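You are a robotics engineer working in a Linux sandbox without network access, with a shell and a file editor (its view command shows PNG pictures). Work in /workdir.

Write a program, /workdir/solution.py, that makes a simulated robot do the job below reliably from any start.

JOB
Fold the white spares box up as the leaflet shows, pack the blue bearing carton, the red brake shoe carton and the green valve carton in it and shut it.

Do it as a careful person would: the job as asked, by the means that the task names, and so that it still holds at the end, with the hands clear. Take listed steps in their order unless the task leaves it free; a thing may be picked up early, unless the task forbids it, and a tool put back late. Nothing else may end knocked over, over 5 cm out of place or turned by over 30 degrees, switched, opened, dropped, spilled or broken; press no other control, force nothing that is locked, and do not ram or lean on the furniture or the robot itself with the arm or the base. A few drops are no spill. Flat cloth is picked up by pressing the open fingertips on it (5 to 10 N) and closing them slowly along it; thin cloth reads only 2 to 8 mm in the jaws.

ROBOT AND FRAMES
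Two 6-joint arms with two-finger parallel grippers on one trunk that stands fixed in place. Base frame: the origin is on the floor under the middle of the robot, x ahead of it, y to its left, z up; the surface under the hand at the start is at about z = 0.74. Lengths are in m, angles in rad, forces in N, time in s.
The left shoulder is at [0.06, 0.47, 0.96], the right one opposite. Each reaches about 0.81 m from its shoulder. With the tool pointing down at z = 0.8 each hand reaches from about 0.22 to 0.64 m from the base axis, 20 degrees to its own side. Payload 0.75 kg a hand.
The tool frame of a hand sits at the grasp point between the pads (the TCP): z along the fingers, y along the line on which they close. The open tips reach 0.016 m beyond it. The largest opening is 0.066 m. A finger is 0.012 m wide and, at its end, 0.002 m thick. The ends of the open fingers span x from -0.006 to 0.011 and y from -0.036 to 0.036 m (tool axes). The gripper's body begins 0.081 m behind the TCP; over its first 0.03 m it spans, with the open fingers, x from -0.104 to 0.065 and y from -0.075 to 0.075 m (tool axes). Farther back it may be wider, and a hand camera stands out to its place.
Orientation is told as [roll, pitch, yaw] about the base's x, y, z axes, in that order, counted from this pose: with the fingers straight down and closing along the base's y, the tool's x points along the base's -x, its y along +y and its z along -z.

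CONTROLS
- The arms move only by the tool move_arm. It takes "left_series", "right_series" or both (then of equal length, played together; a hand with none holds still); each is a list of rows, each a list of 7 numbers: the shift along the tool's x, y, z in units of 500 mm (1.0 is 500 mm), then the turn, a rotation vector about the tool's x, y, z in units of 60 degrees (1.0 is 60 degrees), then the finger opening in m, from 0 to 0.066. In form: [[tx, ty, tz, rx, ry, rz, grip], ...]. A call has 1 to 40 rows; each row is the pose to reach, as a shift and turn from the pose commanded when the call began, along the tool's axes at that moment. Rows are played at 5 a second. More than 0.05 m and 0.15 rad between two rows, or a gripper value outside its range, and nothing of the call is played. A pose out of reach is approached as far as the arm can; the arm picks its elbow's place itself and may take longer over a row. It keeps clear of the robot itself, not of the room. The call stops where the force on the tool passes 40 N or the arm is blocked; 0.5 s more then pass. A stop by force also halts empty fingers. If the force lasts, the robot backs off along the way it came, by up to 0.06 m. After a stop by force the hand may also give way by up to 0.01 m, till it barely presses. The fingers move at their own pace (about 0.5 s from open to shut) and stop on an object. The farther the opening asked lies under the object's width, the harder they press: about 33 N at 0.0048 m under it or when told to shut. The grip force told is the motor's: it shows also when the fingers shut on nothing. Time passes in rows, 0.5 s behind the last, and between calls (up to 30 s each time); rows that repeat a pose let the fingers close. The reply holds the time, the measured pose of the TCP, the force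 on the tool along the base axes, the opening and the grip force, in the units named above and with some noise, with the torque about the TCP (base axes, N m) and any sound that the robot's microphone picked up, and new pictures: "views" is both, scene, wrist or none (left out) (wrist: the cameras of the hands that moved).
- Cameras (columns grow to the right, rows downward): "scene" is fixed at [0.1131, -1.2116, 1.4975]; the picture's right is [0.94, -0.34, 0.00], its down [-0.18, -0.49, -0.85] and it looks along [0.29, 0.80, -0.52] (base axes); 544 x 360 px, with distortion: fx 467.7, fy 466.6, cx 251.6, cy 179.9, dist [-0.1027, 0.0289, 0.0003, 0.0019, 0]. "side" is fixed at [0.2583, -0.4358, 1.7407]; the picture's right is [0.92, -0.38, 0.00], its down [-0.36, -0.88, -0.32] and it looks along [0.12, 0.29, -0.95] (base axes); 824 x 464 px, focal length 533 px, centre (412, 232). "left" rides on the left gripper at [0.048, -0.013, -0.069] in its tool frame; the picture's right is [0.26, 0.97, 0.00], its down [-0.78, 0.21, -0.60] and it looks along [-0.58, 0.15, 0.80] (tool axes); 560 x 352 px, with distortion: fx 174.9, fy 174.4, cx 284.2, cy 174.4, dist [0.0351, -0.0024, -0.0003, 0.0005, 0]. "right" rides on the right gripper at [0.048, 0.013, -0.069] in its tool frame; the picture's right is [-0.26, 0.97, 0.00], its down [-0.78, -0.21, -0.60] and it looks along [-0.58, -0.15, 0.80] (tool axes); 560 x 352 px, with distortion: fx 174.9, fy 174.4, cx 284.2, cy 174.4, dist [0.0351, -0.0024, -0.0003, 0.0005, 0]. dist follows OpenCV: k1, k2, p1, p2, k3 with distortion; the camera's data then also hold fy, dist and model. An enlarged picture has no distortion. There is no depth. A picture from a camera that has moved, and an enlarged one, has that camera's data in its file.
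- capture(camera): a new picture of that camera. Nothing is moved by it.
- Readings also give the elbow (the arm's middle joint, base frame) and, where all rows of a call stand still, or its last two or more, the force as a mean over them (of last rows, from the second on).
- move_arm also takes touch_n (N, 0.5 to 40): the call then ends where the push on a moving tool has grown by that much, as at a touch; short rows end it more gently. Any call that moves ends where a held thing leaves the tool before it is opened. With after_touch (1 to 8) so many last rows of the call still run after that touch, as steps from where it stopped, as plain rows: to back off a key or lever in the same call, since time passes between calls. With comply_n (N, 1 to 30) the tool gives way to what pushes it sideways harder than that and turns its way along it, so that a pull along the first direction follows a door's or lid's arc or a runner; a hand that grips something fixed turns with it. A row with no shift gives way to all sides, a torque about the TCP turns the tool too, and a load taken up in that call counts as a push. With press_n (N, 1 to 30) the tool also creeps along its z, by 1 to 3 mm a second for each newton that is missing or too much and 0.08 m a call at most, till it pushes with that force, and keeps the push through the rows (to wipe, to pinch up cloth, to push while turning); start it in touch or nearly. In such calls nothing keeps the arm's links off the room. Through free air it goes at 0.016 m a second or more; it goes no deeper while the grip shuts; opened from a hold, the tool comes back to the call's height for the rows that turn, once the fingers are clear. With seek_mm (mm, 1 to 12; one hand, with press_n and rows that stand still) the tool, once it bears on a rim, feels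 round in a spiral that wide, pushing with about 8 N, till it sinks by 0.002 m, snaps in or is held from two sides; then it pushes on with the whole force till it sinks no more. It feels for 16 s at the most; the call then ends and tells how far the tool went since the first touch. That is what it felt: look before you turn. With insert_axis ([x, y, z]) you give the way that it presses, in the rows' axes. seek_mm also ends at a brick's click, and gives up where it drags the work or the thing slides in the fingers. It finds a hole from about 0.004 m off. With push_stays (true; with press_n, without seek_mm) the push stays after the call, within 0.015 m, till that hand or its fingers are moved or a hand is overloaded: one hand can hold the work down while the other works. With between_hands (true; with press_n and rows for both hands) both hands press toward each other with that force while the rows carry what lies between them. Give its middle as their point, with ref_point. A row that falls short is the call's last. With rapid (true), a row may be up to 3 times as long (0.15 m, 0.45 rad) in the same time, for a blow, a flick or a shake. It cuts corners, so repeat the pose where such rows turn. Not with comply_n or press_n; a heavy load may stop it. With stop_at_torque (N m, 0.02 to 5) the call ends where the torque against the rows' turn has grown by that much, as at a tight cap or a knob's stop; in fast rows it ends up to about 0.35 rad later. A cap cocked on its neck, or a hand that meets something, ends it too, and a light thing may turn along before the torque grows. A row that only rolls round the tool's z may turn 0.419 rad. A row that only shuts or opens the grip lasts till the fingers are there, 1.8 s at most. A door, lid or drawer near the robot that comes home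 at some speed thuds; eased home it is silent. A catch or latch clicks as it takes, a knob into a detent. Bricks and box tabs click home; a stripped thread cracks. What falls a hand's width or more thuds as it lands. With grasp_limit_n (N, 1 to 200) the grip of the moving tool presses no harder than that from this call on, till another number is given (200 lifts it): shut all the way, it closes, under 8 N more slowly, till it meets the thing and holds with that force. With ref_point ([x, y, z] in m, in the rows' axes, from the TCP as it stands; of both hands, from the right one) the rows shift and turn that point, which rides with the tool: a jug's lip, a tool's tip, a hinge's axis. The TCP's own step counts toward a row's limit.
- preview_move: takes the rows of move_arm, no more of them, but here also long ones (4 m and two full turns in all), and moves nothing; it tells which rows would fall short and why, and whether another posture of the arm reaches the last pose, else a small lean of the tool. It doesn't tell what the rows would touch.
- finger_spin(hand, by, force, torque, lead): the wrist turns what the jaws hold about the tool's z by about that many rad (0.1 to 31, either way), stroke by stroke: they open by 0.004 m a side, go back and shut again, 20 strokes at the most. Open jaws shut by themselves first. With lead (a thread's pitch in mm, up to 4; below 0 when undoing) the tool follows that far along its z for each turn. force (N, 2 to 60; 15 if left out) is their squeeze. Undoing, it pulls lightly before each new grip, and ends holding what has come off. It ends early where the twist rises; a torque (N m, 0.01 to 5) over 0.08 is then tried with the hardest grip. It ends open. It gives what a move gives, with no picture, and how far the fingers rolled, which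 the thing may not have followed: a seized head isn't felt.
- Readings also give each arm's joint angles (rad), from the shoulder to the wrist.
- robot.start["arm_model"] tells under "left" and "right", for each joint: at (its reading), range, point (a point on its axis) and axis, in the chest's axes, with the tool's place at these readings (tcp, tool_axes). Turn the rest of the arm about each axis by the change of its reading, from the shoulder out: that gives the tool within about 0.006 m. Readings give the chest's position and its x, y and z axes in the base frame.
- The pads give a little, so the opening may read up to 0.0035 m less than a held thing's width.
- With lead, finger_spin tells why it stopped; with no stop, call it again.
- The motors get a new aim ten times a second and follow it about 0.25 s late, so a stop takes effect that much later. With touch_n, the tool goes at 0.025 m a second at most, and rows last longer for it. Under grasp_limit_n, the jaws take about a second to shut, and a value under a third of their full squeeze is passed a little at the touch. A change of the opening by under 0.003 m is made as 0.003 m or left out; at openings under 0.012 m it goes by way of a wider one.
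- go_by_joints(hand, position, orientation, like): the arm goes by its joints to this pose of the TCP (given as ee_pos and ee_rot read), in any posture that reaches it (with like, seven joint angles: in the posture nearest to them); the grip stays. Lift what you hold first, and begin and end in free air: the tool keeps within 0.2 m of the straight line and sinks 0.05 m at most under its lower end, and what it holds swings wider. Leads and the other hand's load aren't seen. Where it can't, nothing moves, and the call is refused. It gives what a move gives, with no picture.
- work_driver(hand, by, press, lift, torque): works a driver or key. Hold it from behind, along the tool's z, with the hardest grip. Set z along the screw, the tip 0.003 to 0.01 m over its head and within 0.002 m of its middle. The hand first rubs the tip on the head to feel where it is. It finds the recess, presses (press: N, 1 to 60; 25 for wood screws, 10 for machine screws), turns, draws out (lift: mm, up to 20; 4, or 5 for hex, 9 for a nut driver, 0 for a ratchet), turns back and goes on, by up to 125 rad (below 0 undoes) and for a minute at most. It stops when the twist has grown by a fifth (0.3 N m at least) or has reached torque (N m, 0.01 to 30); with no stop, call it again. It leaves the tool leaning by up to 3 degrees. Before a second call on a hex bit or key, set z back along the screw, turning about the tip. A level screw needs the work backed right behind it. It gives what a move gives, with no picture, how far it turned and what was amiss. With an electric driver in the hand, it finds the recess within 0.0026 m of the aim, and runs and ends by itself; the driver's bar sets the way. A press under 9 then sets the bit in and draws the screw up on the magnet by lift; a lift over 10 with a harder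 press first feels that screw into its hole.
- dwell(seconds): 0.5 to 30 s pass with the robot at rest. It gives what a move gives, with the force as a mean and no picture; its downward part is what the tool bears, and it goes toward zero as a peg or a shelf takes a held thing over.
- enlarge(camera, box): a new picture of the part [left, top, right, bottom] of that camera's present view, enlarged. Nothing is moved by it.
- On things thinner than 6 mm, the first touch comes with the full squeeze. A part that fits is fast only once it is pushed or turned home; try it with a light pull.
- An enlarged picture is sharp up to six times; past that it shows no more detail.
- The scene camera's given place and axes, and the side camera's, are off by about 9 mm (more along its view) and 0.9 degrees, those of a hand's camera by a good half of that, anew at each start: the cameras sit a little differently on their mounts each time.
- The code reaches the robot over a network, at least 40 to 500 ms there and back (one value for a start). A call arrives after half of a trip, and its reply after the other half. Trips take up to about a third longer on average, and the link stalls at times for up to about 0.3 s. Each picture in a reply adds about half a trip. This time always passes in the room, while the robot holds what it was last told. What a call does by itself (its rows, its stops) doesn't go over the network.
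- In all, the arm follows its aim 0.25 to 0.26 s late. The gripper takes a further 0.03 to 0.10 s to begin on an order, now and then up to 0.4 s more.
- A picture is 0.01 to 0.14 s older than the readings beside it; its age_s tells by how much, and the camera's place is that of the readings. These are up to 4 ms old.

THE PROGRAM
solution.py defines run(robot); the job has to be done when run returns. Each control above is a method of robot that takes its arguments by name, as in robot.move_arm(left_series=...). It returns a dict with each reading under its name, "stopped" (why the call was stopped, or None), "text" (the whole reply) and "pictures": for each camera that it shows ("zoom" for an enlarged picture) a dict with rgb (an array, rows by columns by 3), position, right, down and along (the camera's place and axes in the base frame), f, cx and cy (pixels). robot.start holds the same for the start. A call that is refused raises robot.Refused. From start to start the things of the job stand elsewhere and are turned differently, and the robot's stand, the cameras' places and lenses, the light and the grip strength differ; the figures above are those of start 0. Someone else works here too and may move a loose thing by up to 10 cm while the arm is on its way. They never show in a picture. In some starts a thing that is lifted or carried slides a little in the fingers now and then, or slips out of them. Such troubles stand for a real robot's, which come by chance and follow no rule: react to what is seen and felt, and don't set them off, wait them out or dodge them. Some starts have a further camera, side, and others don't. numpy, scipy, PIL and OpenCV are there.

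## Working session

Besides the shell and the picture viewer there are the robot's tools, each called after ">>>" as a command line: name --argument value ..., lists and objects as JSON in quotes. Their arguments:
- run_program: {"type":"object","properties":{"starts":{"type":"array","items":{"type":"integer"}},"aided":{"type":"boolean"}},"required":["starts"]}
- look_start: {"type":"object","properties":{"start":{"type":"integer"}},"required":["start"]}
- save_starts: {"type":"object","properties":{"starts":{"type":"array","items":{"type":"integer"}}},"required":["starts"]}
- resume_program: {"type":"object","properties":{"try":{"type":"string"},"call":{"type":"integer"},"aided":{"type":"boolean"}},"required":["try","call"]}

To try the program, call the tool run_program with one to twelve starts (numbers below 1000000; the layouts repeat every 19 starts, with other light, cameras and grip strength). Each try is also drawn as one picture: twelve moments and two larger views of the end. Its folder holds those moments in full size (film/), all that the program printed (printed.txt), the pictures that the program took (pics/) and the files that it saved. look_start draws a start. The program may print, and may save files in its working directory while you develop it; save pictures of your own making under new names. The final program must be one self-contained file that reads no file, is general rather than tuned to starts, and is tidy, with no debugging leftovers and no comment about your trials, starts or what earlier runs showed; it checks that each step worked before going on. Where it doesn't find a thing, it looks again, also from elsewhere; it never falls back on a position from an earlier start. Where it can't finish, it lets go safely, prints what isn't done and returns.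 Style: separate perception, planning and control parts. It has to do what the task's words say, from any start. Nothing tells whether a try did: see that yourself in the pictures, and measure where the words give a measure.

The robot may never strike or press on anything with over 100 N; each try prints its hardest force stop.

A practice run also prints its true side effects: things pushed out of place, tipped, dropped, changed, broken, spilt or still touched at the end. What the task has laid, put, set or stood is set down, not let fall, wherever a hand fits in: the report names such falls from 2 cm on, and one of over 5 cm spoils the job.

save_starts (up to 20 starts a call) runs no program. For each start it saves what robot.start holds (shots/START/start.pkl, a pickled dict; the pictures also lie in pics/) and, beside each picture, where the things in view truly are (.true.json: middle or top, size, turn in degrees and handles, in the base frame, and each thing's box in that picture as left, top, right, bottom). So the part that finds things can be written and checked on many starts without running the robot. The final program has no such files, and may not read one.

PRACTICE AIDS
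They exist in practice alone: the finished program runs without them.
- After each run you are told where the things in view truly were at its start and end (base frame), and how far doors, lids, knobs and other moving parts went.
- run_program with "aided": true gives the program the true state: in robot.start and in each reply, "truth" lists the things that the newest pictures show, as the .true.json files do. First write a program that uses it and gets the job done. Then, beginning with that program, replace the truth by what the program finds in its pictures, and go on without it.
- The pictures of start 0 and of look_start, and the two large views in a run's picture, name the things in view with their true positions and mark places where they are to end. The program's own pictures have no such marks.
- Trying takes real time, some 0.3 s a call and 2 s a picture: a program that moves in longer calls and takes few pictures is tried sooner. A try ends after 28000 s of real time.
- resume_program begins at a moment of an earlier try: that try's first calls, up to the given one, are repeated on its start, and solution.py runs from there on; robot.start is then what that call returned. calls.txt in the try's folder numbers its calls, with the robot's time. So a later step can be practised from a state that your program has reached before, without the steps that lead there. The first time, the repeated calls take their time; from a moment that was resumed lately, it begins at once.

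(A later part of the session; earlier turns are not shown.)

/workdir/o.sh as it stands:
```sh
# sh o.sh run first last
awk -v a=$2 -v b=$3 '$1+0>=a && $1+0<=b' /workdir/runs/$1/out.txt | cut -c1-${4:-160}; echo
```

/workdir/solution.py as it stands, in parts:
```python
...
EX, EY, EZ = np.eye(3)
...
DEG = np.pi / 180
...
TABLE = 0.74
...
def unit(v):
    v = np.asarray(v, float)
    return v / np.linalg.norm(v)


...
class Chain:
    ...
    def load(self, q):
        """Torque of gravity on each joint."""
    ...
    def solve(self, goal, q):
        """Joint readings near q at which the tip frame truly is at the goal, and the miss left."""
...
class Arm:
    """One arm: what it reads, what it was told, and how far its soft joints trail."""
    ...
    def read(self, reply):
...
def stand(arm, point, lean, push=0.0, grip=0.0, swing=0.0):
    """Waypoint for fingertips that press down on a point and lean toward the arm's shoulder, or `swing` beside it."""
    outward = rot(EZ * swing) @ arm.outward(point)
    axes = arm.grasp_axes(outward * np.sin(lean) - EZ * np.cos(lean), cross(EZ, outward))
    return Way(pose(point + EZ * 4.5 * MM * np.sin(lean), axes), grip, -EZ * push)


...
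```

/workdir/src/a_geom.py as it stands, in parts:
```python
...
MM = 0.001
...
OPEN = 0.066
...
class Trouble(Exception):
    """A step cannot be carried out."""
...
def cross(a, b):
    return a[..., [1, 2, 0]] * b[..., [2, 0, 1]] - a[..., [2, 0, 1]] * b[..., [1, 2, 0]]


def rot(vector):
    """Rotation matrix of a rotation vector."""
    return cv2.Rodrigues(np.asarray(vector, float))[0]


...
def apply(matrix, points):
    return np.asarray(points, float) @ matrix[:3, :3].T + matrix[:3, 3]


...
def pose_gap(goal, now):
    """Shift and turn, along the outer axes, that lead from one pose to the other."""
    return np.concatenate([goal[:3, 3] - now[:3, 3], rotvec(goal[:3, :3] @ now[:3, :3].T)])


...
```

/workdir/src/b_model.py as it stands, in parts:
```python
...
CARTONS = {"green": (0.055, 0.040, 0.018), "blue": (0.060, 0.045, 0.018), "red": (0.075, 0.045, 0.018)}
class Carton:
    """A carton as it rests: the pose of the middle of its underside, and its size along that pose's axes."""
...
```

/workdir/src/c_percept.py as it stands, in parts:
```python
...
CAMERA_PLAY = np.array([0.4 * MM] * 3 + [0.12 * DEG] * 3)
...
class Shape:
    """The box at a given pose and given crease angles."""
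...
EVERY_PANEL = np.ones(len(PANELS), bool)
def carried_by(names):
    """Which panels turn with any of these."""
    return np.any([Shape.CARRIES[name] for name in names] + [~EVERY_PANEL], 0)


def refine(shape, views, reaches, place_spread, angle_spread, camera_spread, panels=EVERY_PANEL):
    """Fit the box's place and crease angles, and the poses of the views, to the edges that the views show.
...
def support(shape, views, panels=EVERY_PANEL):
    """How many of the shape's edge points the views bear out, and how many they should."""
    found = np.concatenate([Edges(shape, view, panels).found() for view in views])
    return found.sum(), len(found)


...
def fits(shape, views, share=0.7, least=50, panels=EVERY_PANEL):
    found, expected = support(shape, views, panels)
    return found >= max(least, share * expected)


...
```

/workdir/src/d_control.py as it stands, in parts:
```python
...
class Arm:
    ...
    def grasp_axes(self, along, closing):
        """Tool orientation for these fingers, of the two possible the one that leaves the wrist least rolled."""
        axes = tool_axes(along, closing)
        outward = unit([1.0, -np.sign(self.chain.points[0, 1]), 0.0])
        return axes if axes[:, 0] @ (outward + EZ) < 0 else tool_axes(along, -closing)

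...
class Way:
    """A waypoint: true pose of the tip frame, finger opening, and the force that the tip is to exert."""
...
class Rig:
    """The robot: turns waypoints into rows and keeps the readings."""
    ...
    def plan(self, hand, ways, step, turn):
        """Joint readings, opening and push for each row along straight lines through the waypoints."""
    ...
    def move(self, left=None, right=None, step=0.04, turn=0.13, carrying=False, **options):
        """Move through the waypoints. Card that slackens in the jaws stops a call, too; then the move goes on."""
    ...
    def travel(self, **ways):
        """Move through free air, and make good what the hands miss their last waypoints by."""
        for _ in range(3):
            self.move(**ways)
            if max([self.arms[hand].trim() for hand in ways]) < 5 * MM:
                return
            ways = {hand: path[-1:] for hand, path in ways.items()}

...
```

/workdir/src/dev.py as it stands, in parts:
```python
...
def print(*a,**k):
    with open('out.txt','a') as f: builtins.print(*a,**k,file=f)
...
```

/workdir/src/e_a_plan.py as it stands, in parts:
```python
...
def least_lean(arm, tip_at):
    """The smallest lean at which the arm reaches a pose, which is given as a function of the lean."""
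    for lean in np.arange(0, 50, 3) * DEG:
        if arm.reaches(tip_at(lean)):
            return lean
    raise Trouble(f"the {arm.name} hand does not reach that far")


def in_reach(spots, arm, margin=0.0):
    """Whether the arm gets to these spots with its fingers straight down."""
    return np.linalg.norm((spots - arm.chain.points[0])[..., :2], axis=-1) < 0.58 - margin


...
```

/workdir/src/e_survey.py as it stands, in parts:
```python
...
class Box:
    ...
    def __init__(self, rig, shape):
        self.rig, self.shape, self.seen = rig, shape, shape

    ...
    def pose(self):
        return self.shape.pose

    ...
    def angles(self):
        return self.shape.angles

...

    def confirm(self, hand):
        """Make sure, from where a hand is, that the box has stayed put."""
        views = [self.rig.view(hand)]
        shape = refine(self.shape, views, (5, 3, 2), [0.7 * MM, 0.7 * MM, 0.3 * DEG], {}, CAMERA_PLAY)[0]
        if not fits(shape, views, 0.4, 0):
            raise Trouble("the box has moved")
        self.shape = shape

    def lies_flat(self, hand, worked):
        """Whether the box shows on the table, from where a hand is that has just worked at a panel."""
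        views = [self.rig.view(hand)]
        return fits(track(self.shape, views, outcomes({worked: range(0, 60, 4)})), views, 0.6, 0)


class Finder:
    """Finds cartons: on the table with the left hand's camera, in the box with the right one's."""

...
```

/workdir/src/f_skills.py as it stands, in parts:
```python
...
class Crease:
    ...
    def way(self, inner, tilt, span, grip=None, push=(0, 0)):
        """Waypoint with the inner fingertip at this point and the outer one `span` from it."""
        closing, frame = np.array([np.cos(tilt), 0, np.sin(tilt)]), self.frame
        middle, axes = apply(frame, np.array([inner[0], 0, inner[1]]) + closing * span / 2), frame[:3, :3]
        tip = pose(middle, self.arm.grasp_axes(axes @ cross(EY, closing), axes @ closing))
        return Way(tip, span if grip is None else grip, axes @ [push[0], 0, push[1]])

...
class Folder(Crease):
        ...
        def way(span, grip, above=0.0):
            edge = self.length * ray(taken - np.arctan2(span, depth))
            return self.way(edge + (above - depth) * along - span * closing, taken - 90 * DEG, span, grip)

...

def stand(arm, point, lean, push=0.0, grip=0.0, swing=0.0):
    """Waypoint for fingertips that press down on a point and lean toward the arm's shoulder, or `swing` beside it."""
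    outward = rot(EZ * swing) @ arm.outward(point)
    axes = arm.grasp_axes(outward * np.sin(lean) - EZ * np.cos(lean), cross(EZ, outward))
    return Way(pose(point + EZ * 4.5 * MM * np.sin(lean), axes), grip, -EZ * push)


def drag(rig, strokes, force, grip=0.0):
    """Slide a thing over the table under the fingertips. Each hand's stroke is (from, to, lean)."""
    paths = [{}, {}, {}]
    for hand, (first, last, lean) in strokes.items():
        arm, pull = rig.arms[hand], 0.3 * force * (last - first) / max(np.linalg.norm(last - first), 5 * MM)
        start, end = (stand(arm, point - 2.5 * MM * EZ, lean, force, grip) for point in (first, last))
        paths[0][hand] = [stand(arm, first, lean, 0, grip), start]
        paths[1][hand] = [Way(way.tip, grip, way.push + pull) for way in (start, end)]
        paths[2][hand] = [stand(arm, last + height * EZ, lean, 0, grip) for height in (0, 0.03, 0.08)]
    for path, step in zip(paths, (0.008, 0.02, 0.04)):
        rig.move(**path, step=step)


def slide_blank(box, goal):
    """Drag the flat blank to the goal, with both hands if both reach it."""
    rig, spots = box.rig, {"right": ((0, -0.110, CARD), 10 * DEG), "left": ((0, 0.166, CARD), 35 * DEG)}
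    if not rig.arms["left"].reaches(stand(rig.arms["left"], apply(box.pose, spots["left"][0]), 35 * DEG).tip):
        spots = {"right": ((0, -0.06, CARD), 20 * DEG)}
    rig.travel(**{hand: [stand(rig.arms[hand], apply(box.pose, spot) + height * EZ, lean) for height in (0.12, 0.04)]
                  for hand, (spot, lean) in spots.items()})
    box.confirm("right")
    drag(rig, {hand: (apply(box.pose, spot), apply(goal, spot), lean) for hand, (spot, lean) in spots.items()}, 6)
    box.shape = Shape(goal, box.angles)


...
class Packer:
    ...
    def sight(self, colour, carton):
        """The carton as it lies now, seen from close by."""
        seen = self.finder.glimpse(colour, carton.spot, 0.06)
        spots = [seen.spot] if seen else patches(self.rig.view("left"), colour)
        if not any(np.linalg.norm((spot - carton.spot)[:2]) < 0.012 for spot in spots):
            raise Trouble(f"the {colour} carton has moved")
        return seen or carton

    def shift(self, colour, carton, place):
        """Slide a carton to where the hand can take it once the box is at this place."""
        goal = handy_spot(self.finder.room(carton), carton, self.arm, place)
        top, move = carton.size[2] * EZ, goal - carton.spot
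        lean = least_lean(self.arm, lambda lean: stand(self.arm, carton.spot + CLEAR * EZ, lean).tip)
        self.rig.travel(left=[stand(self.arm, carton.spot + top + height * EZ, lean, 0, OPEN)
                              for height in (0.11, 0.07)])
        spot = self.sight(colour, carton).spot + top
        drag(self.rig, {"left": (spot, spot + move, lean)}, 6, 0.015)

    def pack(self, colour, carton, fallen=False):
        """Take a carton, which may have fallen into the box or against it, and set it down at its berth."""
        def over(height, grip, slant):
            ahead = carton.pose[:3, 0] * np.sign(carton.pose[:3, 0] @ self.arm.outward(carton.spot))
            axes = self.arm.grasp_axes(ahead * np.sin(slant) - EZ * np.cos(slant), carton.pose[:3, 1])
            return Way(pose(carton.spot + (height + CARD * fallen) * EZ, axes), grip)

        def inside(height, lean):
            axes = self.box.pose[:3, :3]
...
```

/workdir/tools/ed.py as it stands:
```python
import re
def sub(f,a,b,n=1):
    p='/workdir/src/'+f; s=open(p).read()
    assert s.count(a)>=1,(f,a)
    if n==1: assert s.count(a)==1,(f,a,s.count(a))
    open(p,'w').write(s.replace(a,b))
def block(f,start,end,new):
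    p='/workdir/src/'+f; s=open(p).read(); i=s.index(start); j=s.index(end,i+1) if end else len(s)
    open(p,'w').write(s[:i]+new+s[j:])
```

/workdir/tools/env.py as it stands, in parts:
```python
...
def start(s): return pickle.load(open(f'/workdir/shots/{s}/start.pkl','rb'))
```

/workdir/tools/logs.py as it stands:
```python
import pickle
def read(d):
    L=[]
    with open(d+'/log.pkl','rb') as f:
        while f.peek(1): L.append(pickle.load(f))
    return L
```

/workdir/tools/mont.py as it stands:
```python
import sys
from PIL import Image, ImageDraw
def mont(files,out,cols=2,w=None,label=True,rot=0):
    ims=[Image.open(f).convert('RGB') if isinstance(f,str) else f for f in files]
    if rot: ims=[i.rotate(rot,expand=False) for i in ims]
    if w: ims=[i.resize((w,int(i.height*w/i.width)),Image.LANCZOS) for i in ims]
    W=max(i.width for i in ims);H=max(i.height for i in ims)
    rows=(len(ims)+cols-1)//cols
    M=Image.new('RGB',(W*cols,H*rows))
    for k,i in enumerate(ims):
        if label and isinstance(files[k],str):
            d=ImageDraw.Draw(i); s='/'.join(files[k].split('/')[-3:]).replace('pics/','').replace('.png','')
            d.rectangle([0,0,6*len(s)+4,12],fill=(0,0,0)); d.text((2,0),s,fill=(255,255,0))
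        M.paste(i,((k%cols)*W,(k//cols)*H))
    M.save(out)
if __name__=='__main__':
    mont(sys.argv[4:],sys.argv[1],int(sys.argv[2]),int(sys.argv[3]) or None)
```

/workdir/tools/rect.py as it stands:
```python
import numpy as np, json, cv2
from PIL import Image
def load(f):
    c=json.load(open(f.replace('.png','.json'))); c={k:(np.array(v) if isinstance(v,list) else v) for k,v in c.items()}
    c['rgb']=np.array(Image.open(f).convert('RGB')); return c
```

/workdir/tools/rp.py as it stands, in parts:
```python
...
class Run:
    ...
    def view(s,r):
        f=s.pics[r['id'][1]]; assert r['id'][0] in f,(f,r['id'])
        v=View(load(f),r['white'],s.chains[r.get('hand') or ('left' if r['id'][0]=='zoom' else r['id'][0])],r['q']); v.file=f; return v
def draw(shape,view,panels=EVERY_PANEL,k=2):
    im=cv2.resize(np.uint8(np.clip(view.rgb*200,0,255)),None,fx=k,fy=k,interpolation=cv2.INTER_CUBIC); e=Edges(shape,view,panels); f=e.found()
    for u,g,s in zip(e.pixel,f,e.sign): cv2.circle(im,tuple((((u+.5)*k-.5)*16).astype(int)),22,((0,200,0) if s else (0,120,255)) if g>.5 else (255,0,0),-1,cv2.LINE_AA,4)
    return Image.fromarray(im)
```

```bash
cd /workdir; md5sum solution.py; cat > /tmp/reach.py <<'E'
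exec(open('/workdir/tools/rp.py').read())
st=pickle.load(open('/workdir/shots/0/start.pkl','rb'))
arm=Arm('left',st,st['pictures']['left'])
d=unit([0.645,-0.391,0]); S=arm.chain.points[0]*[1,1,0]
for lean in (42,45,48,51,54,57,60):
  for h in (0.0155,0.06,0.09,0.128):
    o=[]
    for r in np.arange(0.72,0.775,0.01):
        tip=stand(arm,S+d*r+EZ*(TABLE+h),lean*DEG).tip
        q,miss=arm.chain.solve(tip,arm.chain.rest)
        o.append('%.2f:'%r+('%.2f/%.2f/%.2f'%(q[1],q[2],q[4]) if miss<1e-3 else '--------------'))
    print(lean,'%.3f'%h,*o)
E
python3 /tmp/reach.py
python3 - <<'E'
# how far, and to where, cartons were moved without the robot in logged aided runs
import sys,glob,numpy as np
sys.path.insert(0,'/workdir/tools'); import logs
for d in sorted(glob.glob('/workdir/runs/0[456]*')):
    try: L=logs.read(d)
    except Exception as e: continue
    last={}
import re
for d in sorted(glob.glob('/workdir/runs/0[456]*')):
    try: T=open(d+'/out.txt').read().split('== make_room')[0]
    except: continue
    if '== find_box' not in T: continue
    P={}
    for m in re.finditer(r'(red|green|blue) \[([-\d.]+), ([-\d.]+)',T): P.setdefault(m[1],[]).append((float(m[2]),float(m[3])))
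    for c,p in P.items():
        p=np.array(p); 
        if np.linalg.norm(p[-1]-p[0])>0.02: print(d[-13:],c,p[0],p[-1],'moved %.3f'%np.linalg.norm(p[-1]-p[0]),'r %.3f -> %.3f'%tuple(np.linalg.norm(p[[0,-1]]-[.06,.47],axis=1)))
E
```

```text
da9220aebf69f8fc0c5b7a75dcd462d2  solution.py
42 0.015 0.72:1.15/0.80/0.47 0.73:1.21/0.67/0.53 0.74:-------------- 0.75:-------------- 0.76:-------------- 0.77:--------------
42 0.060 0.72:1.06/0.81/0.54 0.73:1.12/0.69/0.60 0.74:1.20/0.53/0.68 0.75:-------------- 0.76:-------------- 0.77:--------------
42 0.090 0.72:1.02/0.80/0.59 0.73:1.08/0.68/0.66 0.74:1.16/0.51/0.74 0.75:-------------- 0.76:-------------- 0.77:--------------
42 0.128 0.72:0.97/0.76/0.68 0.73:1.04/0.62/0.75 0.74:1.14/0.43/0.84 0.75:-------------- 0.76:-------------- 0.77:--------------
45 0.015 0.72:1.12/0.88/0.36 0.73:1.17/0.77/0.42 0.74:-------------- 0.75:-------------- 0.76:-------------- 0.77:--------------
45 0.060 0.72:1.03/0.90/0.43 0.73:1.08/0.79/0.48 0.74:1.15/0.67/0.54 0.75:-------------- 0.76:-------------- 0.77:--------------
45 0.090 0.72:0.98/0.89/0.48 0.73:1.04/0.78/0.54 0.74:1.10/0.66/0.60 0.75:1.19/0.48/0.69 0.76:-------------- 0.77:--------------
45 0.128 0.72:0.93/0.86/0.57 0.73:0.99/0.75/0.62 0.74:1.06/0.61/0.69 0.75:1.17/0.40/0.79 0.76:-------------- 0.77:--------------
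48 0.015 0.72:1.10/0.94/0.26 0.73:1.15/0.85/0.31 0.74:1.20/0.74/0.37 0.75:-------------- 0.76:-------------- 0.77:--------------
48 0.060 0.72:1.01/0.97/0.33 0.73:1.06/0.87/0.37 0.74:1.11/0.77/0.43 0.75:1.18/0.63/0.50 0.76:-------------- 0.77:--------------
48 0.090 0.72:0.96/0.96/0.38 0.73:1.01/0.87/0.43 0.74:1.06/0.76/0.48 0.75:1.13/0.63/0.55 0.76:-------------- 0.77:--------------
48 0.128 0.72:0.90/0.94/0.46 0.73:0.95/0.84/0.51 0.74:1.01/0.73/0.56 0.75:1.08/0.59/0.63 0.76:1.20/0.35/0.75 0.77:--------------
51 0.015 0.72:1.09/1.00/0.16 0.73:1.13/0.91/0.21 0.74:1.18/0.81/0.26 0.75:-------------- 0.76:-------------- 0.77:--------------
51 0.060 0.72:1.00/1.03/0.23 0.73:1.04/0.94/0.27 0.74:1.09/0.85/0.32 0.75:1.14/0.73/0.38 0.76:1.21/0.59/0.45 0.77:--------------
51 0.090 0.72:0.94/1.03/0.28 0.73:0.98/0.94/0.32 0.74:1.03/0.85/0.37 0.75:1.09/0.73/0.43 0.76:1.16/0.59/0.50 0.77:--------------
51 0.128 0.72:0.88/1.01/0.36 0.73:0.93/0.93/0.40 0.74:0.98/0.83/0.45 0.75:1.04/0.71/0.51 0.76:1.11/0.56/0.58 0.77:--------------
54 0.015 0.72:1.08/1.05/0.07 0.73:1.12/0.97/0.11 0.74:1.17/0.87/0.16 0.75:1.22/0.77/0.22 0.76:-------------- 0.77:--------------
54 0.060 0.72:0.99/1.08/0.13 0.73:1.03/1.00/0.17 0.74:1.07/0.91/0.22 0.75:1.12/0.81/0.27 0.76:1.18/0.69/0.33 0.77:--------------
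54 0.090 0.72:0.93/1.09/0.18 0.73:0.97/1.01/0.22 0.74:1.01/0.92/0.27 0.75:1.06/0.82/0.32 0.76:1.12/0.70/0.38 0.77:1.20/0.54/0.46
54 0.128 0.72:0.87/1.07/0.26 0.73:0.91/0.99/0.30 0.74:0.95/0.90/0.34 0.75:1.01/0.80/0.39 0.76:1.07/0.68/0.45 0.77:1.15/0.51/0.54
57 0.015 0.72:1.08/1.09/-0.02 0.73:1.12/1.01/0.02 0.74:1.16/0.92/0.07 0.75:1.20/0.82/0.12 0.76:-------------- 0.77:--------------
57 0.060 0.72:0.98/1.13/0.04 0.73:1.02/1.05/0.08 0.74:1.06/0.97/0.12 0.75:1.10/0.87/0.17 0.76:1.16/0.76/0.23 0.77:1.22/0.63/0.30
57 0.090 0.72:0.92/1.13/0.09 0.73:0.96/1.06/0.13 0.74:1.00/0.98/0.17 0.75:1.05/0.88/0.22 0.76:1.10/0.78/0.27 0.77:1.16/0.65/0.34
57 0.128 0.72:0.86/1.13/0.16 0.73:0.89/1.05/0.20 0.74:0.94/0.97/0.24 0.75:0.98/0.87/0.29 0.76:1.04/0.77/0.34 0.77:1.10/0.64/0.41
60 0.015 0.72:1.08/1.12/-0.11 0.73:1.12/1.05/-0.07 0.74:1.16/0.96/-0.03 0.75:1.20/0.87/0.02 0.76:-------------- 0.77:--------------
60 0.060 0.72:0.98/1.16/-0.05 0.73:1.02/1.09/-0.01 0.74:1.05/1.01/0.03 0.75:1.10/0.92/0.08 0.76:1.14/0.82/0.13 0.77:1.20/0.71/0.19
60 0.090 0.72:0.92/1.18/-0.00 0.73:0.96/1.10/0.04 0.74:0.99/1.02/0.08 0.75:1.04/0.94/0.12 0.76:1.08/0.84/0.17 0.77:1.14/0.73/0.23
60 0.128 0.72:0.85/1.17/0.07 0.73:0.89/1.10/0.11 0.74:0.93/1.02/0.15 0.75:0.97/0.94/0.19 0.76:1.02/0.84/0.24 0.77:1.08/0.72/0.30
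```

```bash
cd /workdir && ls runs/068_start318/pics | grep png | tail -14; sh o.sh 062_start221 660 760 200 | head -60
```

```text
974_right.png
975_zoom.png
977_left.png
978_zoom.png
980_left.png
982_left.png
984_right.png
986_right.png
990_right.png
991_zoom.png
993_left.png
994_zoom.png
996_left.png
998_left.png
660  LOOK True 226/290 err(1.0 1.5 -0.1) back 52/52 lid 54/53 flap 87/54
661 t1396 l(1 93 86) e(1 -2 3) g8.9/0
663 t1399 l(1 79 50) e(1 -1 -3) g10.2/4
664 t1403 r(0 -289 102) e(0 2 1) g0.0/26
665 t1410 r(0 -66 63) e(0 2 0) g60.7/0 back 83 lid 59
666 t1410 r(1 -66 63) e(1 3 0) g60.7/1
667 t1414 l(1 99 116) e(1 -2 1) g0.0/24 box 0.381 -0.082 11.0 inner 94 top 86 red [0.412, -0.06, 0.752] 101.0 tilt 180 green [0.366, -0.124, 0.752] 101.0
668 t1415 r(-2 -58 47) e(-2 5 -2) g65.0/1 back 86 lid 74 blue [0.343, -0.056, 0.752] -80.0
669 t1418 l(2 63 98) e(2 -1 3) g0.0/25 flap 83
670 t1420 l(4 61 88) e(4 -7 27) g0.0/24 F36 r(1 -61 43) e(1 -0 3) g66.0/3 F27 box 0.384 -0.084 11.0 lid 77 flap 88 blue [0.346, -0.06, 0.752] -79.0 red [0.414, -0.063, 0.752] 101.0 tilt 180 green [0.3
671 t1422 l(1 113 84) e(1 -1 1) g0.0/24 box 0.386 -0.083 11.0
672 t1424 r(5 -58 44) e(5 2 11) g65.0/0 box 0.387 -0.081 11.0 flap 73 blue [0.349, -0.056, 0.752] -79.0 red [0.418, -0.059, 0.752] 101.0 tilt 180 green [0.372, -0.123, 0.752] 101.0 STOP stopped in row
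673 t1425 r(5 -58 44) e(-0 -0 0) g65.0/1 flap 70
674 t1427 r(2 -94 98) e(-2 0 -1) g64.7/0 back 59 lid 56
675 t1429 r(-24 -110 158) e(-1 0 0) g64.7/0 back 52 lid 53
676 t1430 l(1 113 85) e(0 -0 1) g11.9/0
677 t1432 l(-1 152 137) e(-1 1 -0) g24.1/0
678 t1434 l(-15 180 196) e(-2 1 -1) g36.0/0
679 t1435 r(-25 -111 157) e(-1 -1 -1) g64.7/0
680 t1437 r(-27 -147 213) e(-1 0 1) g64.7/0
684  LOOK True 249/332 err(0.7 2.2 0.1) back 50/52 lid 56/53 flap 87/70
685 t1453 l(3 93 86) e(3 -3 3) g7.3/0
687 t1455 l(4 91 87) e(1 -1 1) g19.5/0
688 t1457 l(3 125 144) e(-1 1 -1) g31.4/0
689 t1459 l(-9 154 203) e(-0 1 -1) g43.6/0
693  LOOK True 246/329 err(0.2 2.9 0.1) front 93/90 back 49/52 lid 57/53 flap 88/70
694 t1479 l(3 94 86) e(3 -2 2) g8.9/0
696 t1481 l(3 93 86) e(1 -1 1) g21.1/0
697 t1483 l(3 126 142) e(-0 1 -2) g33.0/0
698 t1485 l(-11 156 202) e(-2 2 -1) g44.9/0
702  LOOK True 248/330 err(0.6 3.2 0.1) front 93/90 back 49/52 lid 57/53 flap 88/70
```

```bash
cd /workdir && ls runs/068_start318/pics | grep -E "left.png|zoom.png" | tr '\n' ' ' | sed 's/.png//g' | cut -c1-1100
```

```text
000_left 037_left 040_left 042_left 045_left 047_left 050_left 052_left 055_left 057_left 060_left 062_left 065_left 067_left 374_left 375_zoom 377_left 378_zoom 380_left 381_zoom 393_left 614_left 631_zoom 633_left 634_zoom 636_left 638_left 640_left 641_zoom 648_zoom 650_left 651_zoom 653_left 655_left 664_zoom 666_left 667_zoom 669_left 671_left 679_zoom 681_left 682_zoom 684_left 686_left 694_zoom 696_left 697_zoom 700_left 701_zoom 713_zoom 715_left 716_zoom 719_left 720_zoom 731_zoom 733_left 734_zoom 736_left 738_left 746_zoom 748_left 749_zoom 751_left 753_left 762_zoom 764_left 765_zoom 767_left 769_left 777_zoom 779_left 780_zoom 782_left 784_left 792_zoom 794_left 795_zoom 797_left 799_left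 808_zoom 810_left 811_zoom 813_left 815_left 823_zoom 825_left 826_zoom 828_left 830_left 838_zoom 840_left 841_zoom 843_left 845_left 853_zoom 855_left 856_zoom 858_left 860_left 869_zoom 871_left 872_zoom 874_left 876_left 884_zoom 886_left 887_zoom 889_left 891_left 899_zoom 901_left 902_zoom 904_left 906_left 914_zoom 916_left 917_zoom 919_left 921_left 930_zoom 932_left 933_zoom 93
```

```bash
cd /workdir && python3 -c "
from PIL import Image
d='runs/068_start318/pics/'
fs=['000_left','374_left','633_left','993_left']
W=Image.new('RGB',(560*2,352*2))
for i,f in enumerate(fs): W.paste(Image.open(d+f+'.png').convert('RGB').resize((560,352)),(560*(i%2),352*(i//2)))
W.save('v/a.png')"
python3 - <<'E'
# where the green patch lies on the table in each right-hand picture (camera data as told)
import sys,glob,os,json,numpy as np,cv2
from PIL import Image
for f in sorted(glob.glob('/workdir/runs/068_start318/pics/*_right.png'))[:130]:
    j=json.load(open(f[:-4]+'.json')); im=np.float32(Image.open(f).convert('RGB')); im=cv2.GaussianBlur(im,(0,0),1)
    m=im[...,1]>1.1*np.maximum(im[...,0],im[...,2])+6
    v,u=np.nonzero(m)
    if not len(u): continue
    K=np.array([[j['f'],0,j['cx']],[0,j.get('fy',j['f']),j['cy']],[0,0,1]]) if 'f' in j else None
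    if K is None: print(j.keys()); break
    p=cv2.undistortPoints(np.float32(np.c_[u,v])[:,None],K,np.array(j['dist']))[:,0]
    d=p[:,:1]*j['right']+p[:,1:]*j['down']+np.array(j['along']); o=np.array(j['position'])
    P=o+d*((0.755-o[2])/d[:,2:]); k=(d[:,2]<0)&(np.hypot(P[:,0]-.67,P[:,1]-.09)<0.17)
    if k.sum()>15: print(os.path.basename(f)[:3],np.median(P[k],0)[:2].round(2),end='; ')
E
```

```text
000 [0.63 0.07]; 006 [0.63 0.08]; 013 [0.61 0.09]; 016 [0.62 0.08]; 018 [0.69 0.14]; 021 [0.61 0.08]; 023 [0.63 0.08]; 028 [0.62 0.08]; 031 [0.64 0.08]; 081 [0.64 0.08]; 092 [0.64 0.08]; 094 [0.65 0.08]; 103 [0.64 0.08]; 105 [0.61 0.02]; 112 [0.62 0.03]; 117 [0.64 0.08]; 119 [0.61 0.02]; 131 [0.64 0.08]; 133 [0.66 0.09]; 141 [0.64 0.08]; 156 [0.64 0.08]; 171 [0.64 0.08]; 174 [0.64 0.08]; 180 [0.64 0.08]; 185 [0.64 0.08]; 187 [0.64 0.08]; 194 [0.64 0.08]; 198 [0.64 0.08]; 201 [0.64 0.08]; 207 [0.64 0.08]; 212 [0.64 0.08]; 214 [0.64 0.08]; 225 [0.64 0.08]; 227 [0.64 0.08]; 234 [0.64 0.08]; 246 [0.64 0.08]; 249 [0.62 0.07]; 251 [0.63 0.08]; 253 [0.64 0.08]; 263 [0.64 0.08]; 275 [0.64 0.08]; 277 [0.62 0.07]; 290 [0.64 0.08]; 292 [0.62 0.07]; 294 [0.64 0.08]; 296 [0.66 0.11]; 298 [0.62 0.11]; 304 [0.63 0.12]; 309 [0.64 0.08]; 321 [0.64 0.08]; 323 [0.63 0.07]; 330 [0.64 0.08]; 343 [0.64 0.08]; 345 [0.63 0.11]; 357 [0.64 0.08]; 359 [0.63 0.1 ]; 371 [0.64 0.08]; 383 [0.61 0.03]; 424 [0.59 0.05]; 430 [0.63 0.08]; 443 [0.62 0.09]; 445 [0.61 0.08]; 447 [0.63 0.12]; 449 [0.64 0.09]; 462 [0.62 0.09]; 464 [0.6  0.06]; 470 [0.62 0.09]; 483 [0.62 0.09]; 485 [0.65 0.08]; 491 [0.64 0.09]; 495 [0.62 0.09]; 497 [0.61 0.08]; 499 [0.65 0.08]; 
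```

View /workdir/v/a.png

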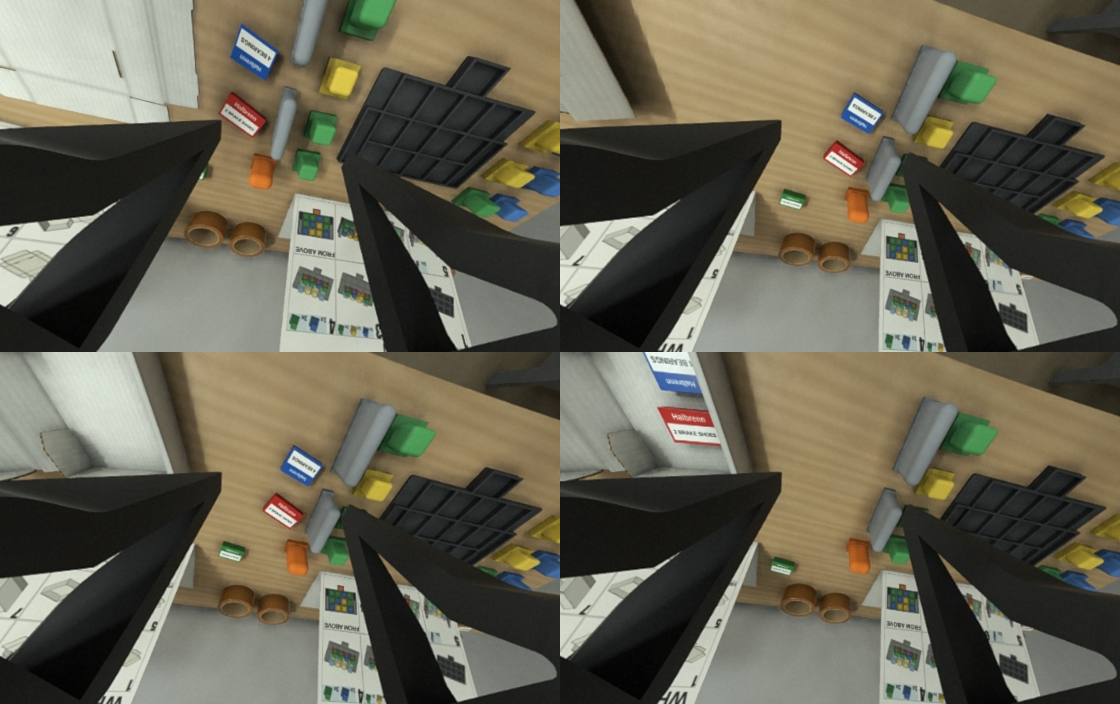

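```bash
cd /workdir && python3 -c "
from PIL import Image
d='runs/068_start318/pics/'
fs=['640_left','641_zoom','650_left','655_left']
W=Image.new('RGB',(560*2,352*2))
for i,f in enumerate(fs):
    im=Image.open(d+f+'.png').convert('RGB'); im.thumbnail((560,352)); W.paste(im,(560*(i%2),352*(i//2)))
W.save('v/a.png')"; grep -n enlarge runs/068_start318/calls.txt | head -8; awk '$1>=586 && $1<=612' runs/068_start318/calls.txt | tr '\n' ';'
```

```text
327:327 777.4 s enlarge
330:330 780.2 s enlarge
333:333 783.0 s enlarge
573:573 1349.5 s enlarge
576:576 1353.8 s enlarge
583:583 1362.3 s enlarge
590:590 1377.1 s enlarge
593:593 1381.2 s enlarge
586 1370.4 s move_arm;587 1373.0 s move_arm;588 1376.0 s move_arm;589 1376.4 s capture;590 1377.1 s enlarge;591 1380.2 s move_arm;592 1380.6 s capture;593 1381.2 s enlarge;594 1383.0 s move_arm;595 1383.4 s capture;596 1385.8 s move_arm;597 1386.2 s capture;598 1389.6 s move_arm;599 1390.0 s capture;600 1394.0 s move_arm;601 1394.4 s capture;602 1396.1 s move_arm;603 1399.5 s move_arm;604 1399.9 s capture;605 1400.5 s enlarge;606 1403.7 s move_arm;607 1404.1 s capture;608 1404.8 s enlarge;609 1406.5 s move_arm;610 1406.9 s capture;611 1409.3 s move_arm;612 1409.8 s capture;
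```

View /workdir/v/a.png

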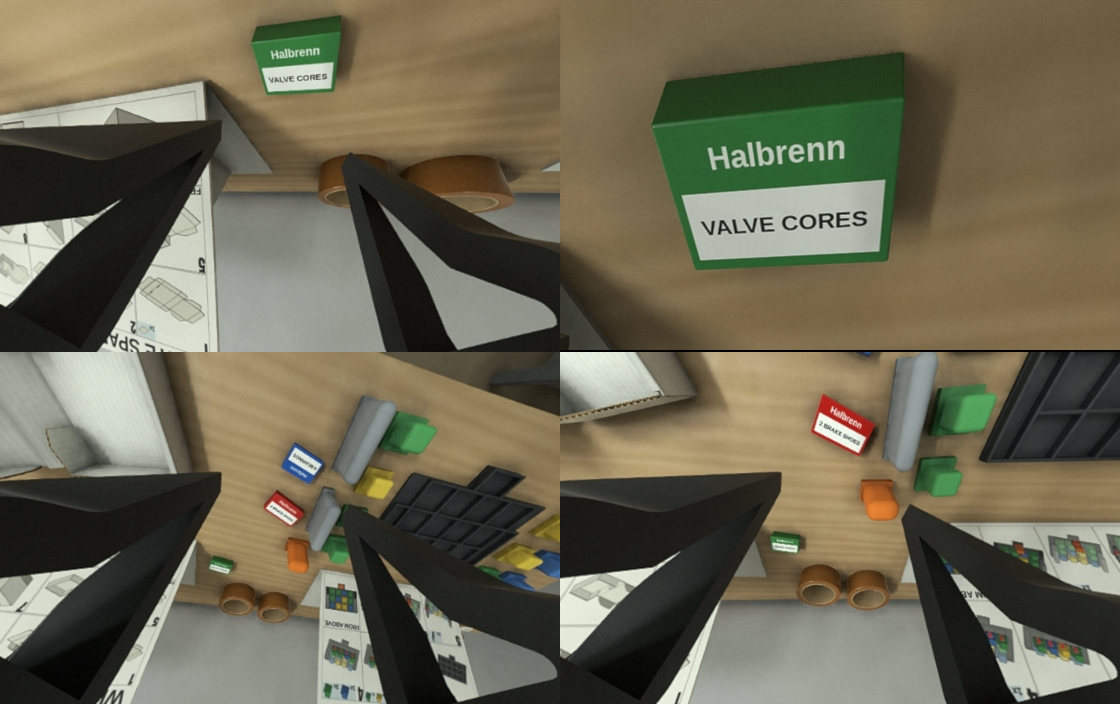

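```bash
cd /workdir && cat > /tmp/conf.py <<'E'
exec(open('/workdir/tools/rp.py').read())
import logs
ims=[]
for d in sorted(glob.glob('/workdir/runs/062_*'))+['/workdir/runs/065_start220']:
    R=Run(d); L=logs.read(d); k=0; o=[]
    first=int(re.search(r'== shut call (\d+)',open(d+'/out.txt').read()+'== shut call 99999')[1])
    for e in L:
        if e['name'] not in('capture','enlarge'): continue
        k+=1
        if e['n']>first and e['name']=='capture' and e['kw']['camera']=='left':
            a=e['arms']['left']; s=[]
            for P in (EVERY_PANEL,~carried_by(['back'])):
              for off in (0,0.02):
                v=R.view(dict(id=('left',k-1),white=a['white'],q=a['q'],hand='left'))
                sh=refine(Shape(pose([0,off,0])@e['box'][0],e['box'][1]),[v],(5,3,2),[.7*MM,.7*MM,.3*DEG],{},CAMERA_PLAY,P)[0]
                s.append('%d/%d'%support(sh,[v],P))
                if P is EVERY_PANEL and not off and not fits(sh,[v],0.4,0): ims.append(draw(sh,v,k=1))
            print(d[-3:],e['n'],'lid %.0f'%(e['box'][1]['lid']/DEG),*s)
W=Image.new('RGB',(1120,352))
for i,im in enumerate(ims[:2]): W.paste(im,(560*i,0))
W.save('/workdir/v/a.png')
E
python3 /tmp/conf.py
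```

```text
212 632 lid 0 61/78 11/82 38/39 7/41
212 650 lid 53 53/74 8/77 39/40 7/41
212 668 lid 57 53/78 10/85 37/37 7/44
212 686 lid 57 47/78 10/84 36/37 7/42
213 638 lid 0 47/65 3/78 30/30 1/37
213 656 lid 53 50/60 2/63 34/35 1/37
213 674 lid 57 43/64 3/68 33/34 2/36
213 692 lid 57 43/64 3/71 33/34 2/38
214 747 lid 0 61/76 13/82 36/36 6/40
214 765 lid 54 30/64 7/77 10/36 6/39
214 783 lid 61 23/69 8/74 11/36 6/40
214 792 lid 58 46/61 9/75 35/36 3/41
215 663 lid 0 52/72 8/77 33/36 5/38
215 681 lid 53 38/53 3/61 33/36 3/39
215 699 lid 56 34/62 3/70 30/36 2/40
215 717 lid 57 34/55 4/68 31/33 4/39
216 843 lid 0 47/66 2/72 29/31 1/34
217 660 lid 0 56/77 9/80 41/42 2/42
217 678 lid 53 44/68 3/65 37/41 3/42
218 798 lid 0 65/82 13/88 39/40 4/43
218 816 lid 53 48/63 5/87 37/38 3/43
219 661 lid 0 55/71 10/78 32/32 5/37
220 606 lid 0 52/66 5/74 30/31 0/35
220 626 lid 53 34/53 3/60 30/31 2/31
220 646 lid 53 35/57 3/61 31/32 1/32
220 666 lid 55 35/56 3/60 31/34 2/33
221 644 lid 0 49/65 10/76 28/28 5/36
221 662 lid 54 34/51 6/62 28/29 2/35
221 686 lid 56 10/50 6/64 10/29 6/35
221 695 lid 57 11/50 3/63 9/30 1/35Traceback (most recent call last):
  File "/tmp/conf.py", line 14, in <module>
    v=R.view(dict(id=('left',k-1),white=a['white'],q=a['q'],hand='left'))
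  File "<string>", line 26, in view
AssertionError: ('/workdir/runs/065_start220/pics/692_right.png', ('left', 2))
```

View /workdir/v/a.png

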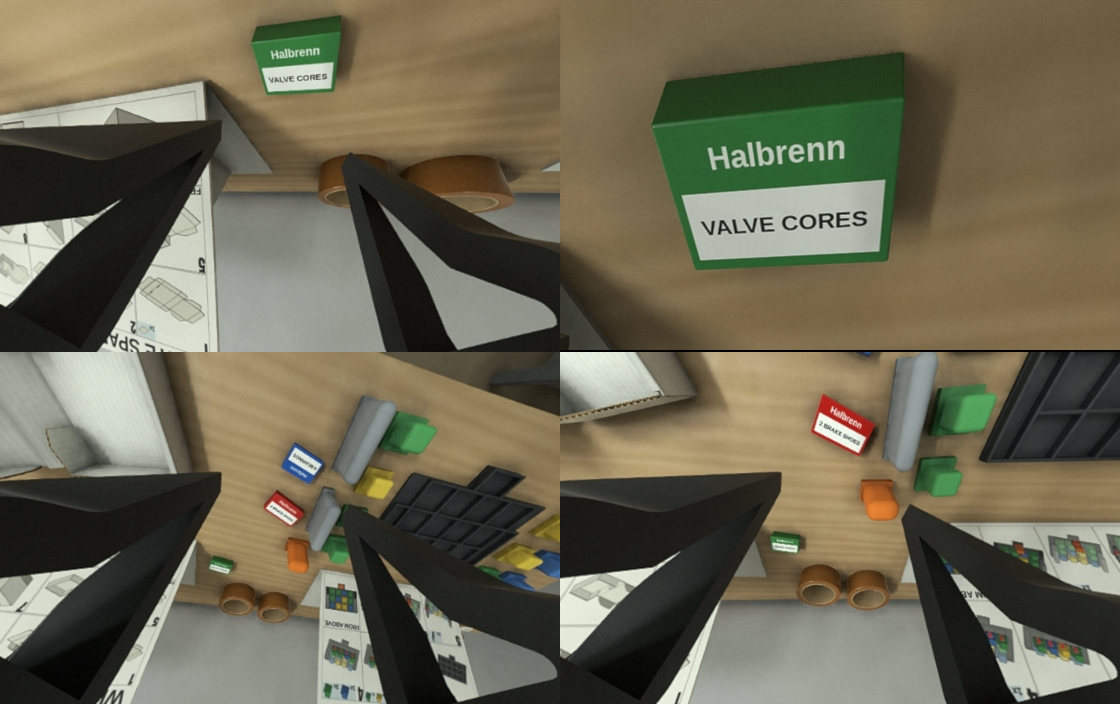

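```bash
cd /workdir && cat > /tmp/conf.py <<'E'
exec(open('/workdir/tools/rp.py').read())
import logs
from multiprocessing import Pool
def one(d):
    R=Run(d); L=logs.read(d); k=0; out=[]
    first=int(re.search(r'== shut call (\d+)',open(d+'/out.txt').read()+'== shut call 99999')[1])
    for e in L:
        if e['name'] not in('capture','enlarge'): continue
        k+=1
        if e['n']>first and e['name']=='capture' and e['kw']['camera']=='left':
            a=e['arms']['left']; s=[]
            for off in ((0,0),(0,.004),(0,-.004),(.004,0),(0,.02),(.02,0)):
                v=R.view(dict(id=('left',k-1),white=a['white'],q=a['q'],hand='left'))
                sh=refine(Shape(pose([*off,0])@e['box'][0],e['box'][1]),[v],(12,8,5,3,2),[2*MM,2*MM,.7*DEG],{},CAMERA_PLAY,~carried_by(['back']))[0]
                g=pose_gap(sh.pose,R.gauge@e['B'])
                s.append('%d/%d'%support(sh,[v],~carried_by(['back']))+'(%.0f %.0f)'%tuple(g[:2]*1000))
            out.append(' '.join([d[-3:],str(e['n']),'lid %.0f'%(e['box'][1]['lid']/DEG)]+s))
    return out[:1]+out[-2:]
with Pool(4) as p:
    for o in p.map(one,sorted(glob.glob('/workdir/runs/062_*'))): print('\n'.join(dict.fromkeys(o)))
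E
python3 /tmp/conf.py
```

```text
212 632 lid 0 38/39(2 -1) 38/39(2 -1) 39/40(2 -2) 38/39(3 -1) 5/39(0 20) 21/43(21 2)
212 668 lid 57 37/37(2 -1) 37/37(2 -1) 37/37(1 -2) 37/39(4 -1) 7/41(0 20) 20/42(21 2)
212 686 lid 57 36/38(2 -1) 37/38(2 -1) 35/38(2 -1) 35/38(4 -1) 5/42(-0 21) 23/43(20 2)
213 638 lid 0 31/31(0 -1) 31/31(0 -0) 30/31(0 -1) 29/30(2 -1) 1/38(1 20) 14/35(20 3)
213 674 lid 57 33/34(-0 -1) 33/34(-0 -1) 33/34(-0 -2) 29/35(3 -1) 2/36(1 22) 17/37(21 3)
213 692 lid 57 34/35(-0 -1) 34/35(-0 -1) 34/35(-0 -1) 33/34(2 -1) 2/37(1 22) 20/39(21 3)
214 747 lid 0 36/36(1 -2) 36/36(1 -1) 36/36(1 -2) 37/37(2 -2) 5/40(-1 20) 19/39(20 1)
214 783 lid 61 35/37(1 -1) 36/38(1 -1) 35/37(1 -2) 35/36(2 -2) 5/39(-1 22) 20/39(20 2)
214 792 lid 58 35/36(0 -2) 35/36(1 -1) 35/36(0 -2) 35/36(2 -2) 6/40(-1 21) 21/41(21 2)
215 663 lid 0 33/36(1 -1) 33/36(1 -0) 33/36(1 -1) 34/37(3 -1) 3/37(-1 21) 19/40(21 3)
215 699 lid 56 32/35(-0 -1) 32/36(-0 -0) 31/35(-0 -1) 29/34(2 -0) 2/41(1 22) 18/41(20 3)
215 717 lid 57 30/32(-0 -1) 30/32(0 -0) 29/32(-0 -1) 32/33(2 -0) 4/39(0 21) 19/40(20 3)
216 843 lid 0 30/31(-0 -1) 29/31(-0 -1) 30/31(0 -2) 31/32(2 -1) 2/34(0 21) 20/34(20 2)
217 660 lid 0 41/42(1 -1) 41/42(1 -1) 41/42(1 -1) 39/41(2 -1) 7/41(-1 20) 20/44(20 3)
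217 678 lid 53 37/41(0 -1) 37/41(0 -1) 37/41(0 -2) 38/42(2 -1) 2/42(1 20) 21/46(21 2)
218 798 lid 0 39/40(1 -1) 39/40(1 -1) 39/40(1 -1) 38/39(3 -1) 6/42(-0 20) 22/46(21 2)
218 816 lid 53 35/38(0 -2) 35/38(0 -1) 35/38(0 -2) 38/40(2 -1) 3/43(2 21) 22/45(22 3)
219 661 lid 0 32/32(2 -2) 32/32(2 -2) 32/32(2 -3) 32/32(3 -2) 5/39(-1 19) 20/36(20 1)
220 606 lid 0 31/32(1 -2) 31/32(1 -1) 31/32(1 -2) 32/32(3 -2) 0/35(0 21) 19/35(20 1)
220 646 lid 53 32/33(0 -1) 31/32(0 -1) 32/33(0 -2) 32/33(2 -1) 1/32(-0 21) 19/35(20 2)
220 666 lid 55 31/34(0 -2) 32/35(1 -1) 31/34(-0 -2) 30/33(3 -1) 2/33(0 20) 19/34(20 2)
221 644 lid 0 28/28(1 -1) 28/28(1 -0) 28/28(1 -1) 29/29(2 -1) 5/37(-1 20) 14/34(21 2)
221 686 lid 56 28/29(1 -1) 27/28(1 -1) 27/28(1 -2) 25/28(3 -1) 5/35(-1 22) 16/34(21 2)
221 695 lid 57 29/30(0 -1) 9/32(-0 6) 29/30(0 -1) 28/29(2 -1) 5/35(-1 22) 16/35(21 2)
```

```bash
cd /workdir && cat > /tmp/e1.py <<'E'
exec(open('/workdir/tools/ed.py').read())
block('e_survey.py','    def confirm(self, hand):','    def lies_flat','''    def confirm(self, hand):
        """Make sure, from where a hand is, that the box has stayed put.

        Under a lid that stands over it the box is less well known. A survey that has laid a doubt to rest is trusted.
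        """
        views, panels, reaches, play = [self.rig.view(hand)], EVERY_PANEL, (5, 3, 2), [0.7 * MM, 0.7 * MM, 0.3 * DEG]
        if self.angles["lid"] > 15 * DEG:
            panels, reaches, play = ~carried_by(["back"]), (16, 12, 8, 5, 3, 2), [2 * MM, 2 * MM, 0.7 * DEG]
        shape = refine(self.shape, views, reaches, play, {}, CAMERA_PLAY, panels)[0]
        if fits(shape, views, 0.4, 0, panels):
            self.shape, self.doubted = shape, None
        elif self.doubted is None or np.linalg.norm(self.doubted - self.pose[:3, 3]) > 5 * MM:
            self.doubted = self.pose[:3, 3]
            raise Trouble("the box seems to have moved")

''')
sub('e_survey.py','self.rig, self.shape, self.seen = rig, shape, shape','self.rig, self.shape, self.seen, self.doubted = rig, shape, shape, None')
sub('e_a_plan.py','np.arange(0, 50, 3)','np.arange(0, 58, 3)')
sub('e_a_plan.py','''def in_reach(''','''def stand(arm, point, lean, push=0.0, grip=0.0, swing=0.0):
    """Waypoint for fingertips that press down on a point and lean toward the arm's shoulder, or `swing` beside it."""
    outward = rot(EZ * swing) @ arm.outward(point)
    axes = arm.grasp_axes(outward * np.sin(lean) - EZ * np.cos(lean), cross(EZ, outward))
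    return Way(pose(point + EZ * 4.5 * MM * np.sin(lean), axes), grip, -EZ * push)


def foothold(carton, arm):
    """The point on top of a carton, as near to its middle as the fingertips get, and the lean that they need there."""
    outward = arm.outward(carton.spot)
    edge = 1 / np.max(abs(outward @ carton.pose[:3, :2]) / (carton.size[:2] / 2 - 6 * MM))
    for short in np.linspace(0, edge, 5):
        point = carton.spot + carton.size[2] * EZ - short * outward
        with contextlib.suppress(Trouble):
            return point, least_lean(arm, lambda lean: stand(arm, point, lean).tip)
    raise Trouble("a carton lies out of reach")


def in_reach(''')
block('f_skills.py','def stand(arm, point','def drag(','')
block('f_skills.py','def drag(','def slide_blank','''def drag(rig, strokes, force, grip=0.0):
    """Slide a thing over the table under the fingertips. Each hand's stroke is (from, to, first lean, last lean)."""
    paths = [{}, {}, {}]
    for hand, (first, last, *leans) in strokes.items():
        arm, pull = rig.arms[hand], 0.3 * force * (last - first) / max(np.linalg.norm(last - first), 5 * MM)
        start, end = (stand(arm, point - 2.5 * MM * EZ, lean, force, grip) for point, lean in zip((first, last), leans))
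        paths[0][hand] = [stand(arm, first, leans[0], 0, grip), start]
        paths[1][hand] = [Way(way.tip, grip, way.push + pull) for way in (start, end)]
        paths[2][hand] = [stand(arm, last + height * EZ, leans[1], 0, grip) for height in (0, 0.03, 0.08)]
    for path, step in zip(paths, (0.008, 0.02, 0.04)):
        rig.move(**path, step=step)


''')
sub('f_skills.py','''    drag(rig, {hand: (apply(box.pose, spot), apply(goal, spot), lean) for hand, (spot, lean) in spots.items()}, 6)''','''    strokes = {hand: (apply(box.pose, spot), apply(goal, spot), lean, lean) for hand, (spot, lean) in spots.items()}
    drag(rig, strokes, 6)''')
block('f_skills.py','        top, move = carton.size[2] * EZ, goal - carton.spot','    def pack(self, colour','''        point, lean = foothold(carton, self.arm)
        self.rig.travel(left=[stand(self.arm, point + height * EZ, lean, 0, OPEN) for height in (0.11, 0.07)])
        carton = self.sight(colour, carton)
        point, lean = foothold(carton, self.arm)
        drag(self.rig, {"left": (point, point + goal - carton.spot, lean, min(lean, 20 * DEG))}, 6, 0.015)

''')
E
python3 /tmp/e1.py && cat > /tmp/reach.py <<'E'
exec(open('/workdir/tools/rp.py').read())
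st=pickle.load(open('/workdir/shots/0/start.pkl','rb'))
class Rb: start=st
rig=Rig(Rb); arm=rig.arms['left']
for d in sorted(glob.glob('/workdir/runs/06[012]_*'))[:14]:
    arm.chain=Run(d).chains['left']; o=[]
    for x,y in ((.638,.104),(.69,.085),(.705,.079),(.715,.075)):
        c=Carton(x,y,58*DEG,CARTONS['green'])
        try:
            p,lean=foothold(c,arm)
            arm.wanted_q=arm.chain.solve(Finder.LOOKOUTS[1].tip,arm.chain.rest)[0]
            rows=rig.plan('left',[stand(arm,p+h*EZ,lean) for h in (.11,.07,-.0025)]+[stand(arm,np.array([.51,.15,.758]),20*DEG)],.02,.13)
            Q=np.array([r[0] for r in rows])
            o.append('%.0fmm %.0f° dq%.2f'%(np.linalg.norm((p-c.spot)[:2])*1000,lean/DEG,abs(np.diff(Q,axis=0)).max()))
        except Trouble as t: o.append(str(t)[-14:])
    print(d[-3:],' | '.join(o))
E
python3 /tmp/reach.py
```

```text
201 0mm 27° dq0.17 | 0mm 48° dq0.12 | 11mm 51° dq0.12 | s out of reach
201 0mm 27° dq0.17 | 0mm 48° dq0.12 | 11mm 51° dq0.12 | s out of reach
212 0mm 27° dq0.17 | 0mm 45° dq0.14 | 7mm 51° dq0.12 | s out of reach
213 0mm 27° dq0.18 | 0mm 48° dq0.12 | 11mm 51° dq0.12 | s out of reach
214 0mm 27° dq0.18 | 0mm 48° dq0.12 | 11mm 51° dq0.13 | s out of reach
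215 0mm 27° dq0.18 | 0mm 48° dq0.12 | 7mm 54° dq0.11 | s out of reach
216 0mm 27° dq0.18 | 0mm 48° dq0.12 | 4mm 54° dq0.12 | 14mm 54° dq0.12
217 0mm 27° dq0.18 | 0mm 48° dq0.13 | 7mm 54° dq0.12 | s out of reach
218 0mm 27° dq0.18 | 0mm 48° dq0.12 | 11mm 51° dq0.13 | s out of reach
219 0mm 27° dq0.17 | 0mm 48° dq0.12 | 4mm 54° dq0.12 | s out of reach
220 0mm 27° dq0.17 | 0mm 48° dq0.12 | 11mm 51° dq0.12 | s out of reach
221 0mm 27° dq0.18 | 0mm 48° dq0.12 | 7mm 54° dq0.11 | s out of reach
```

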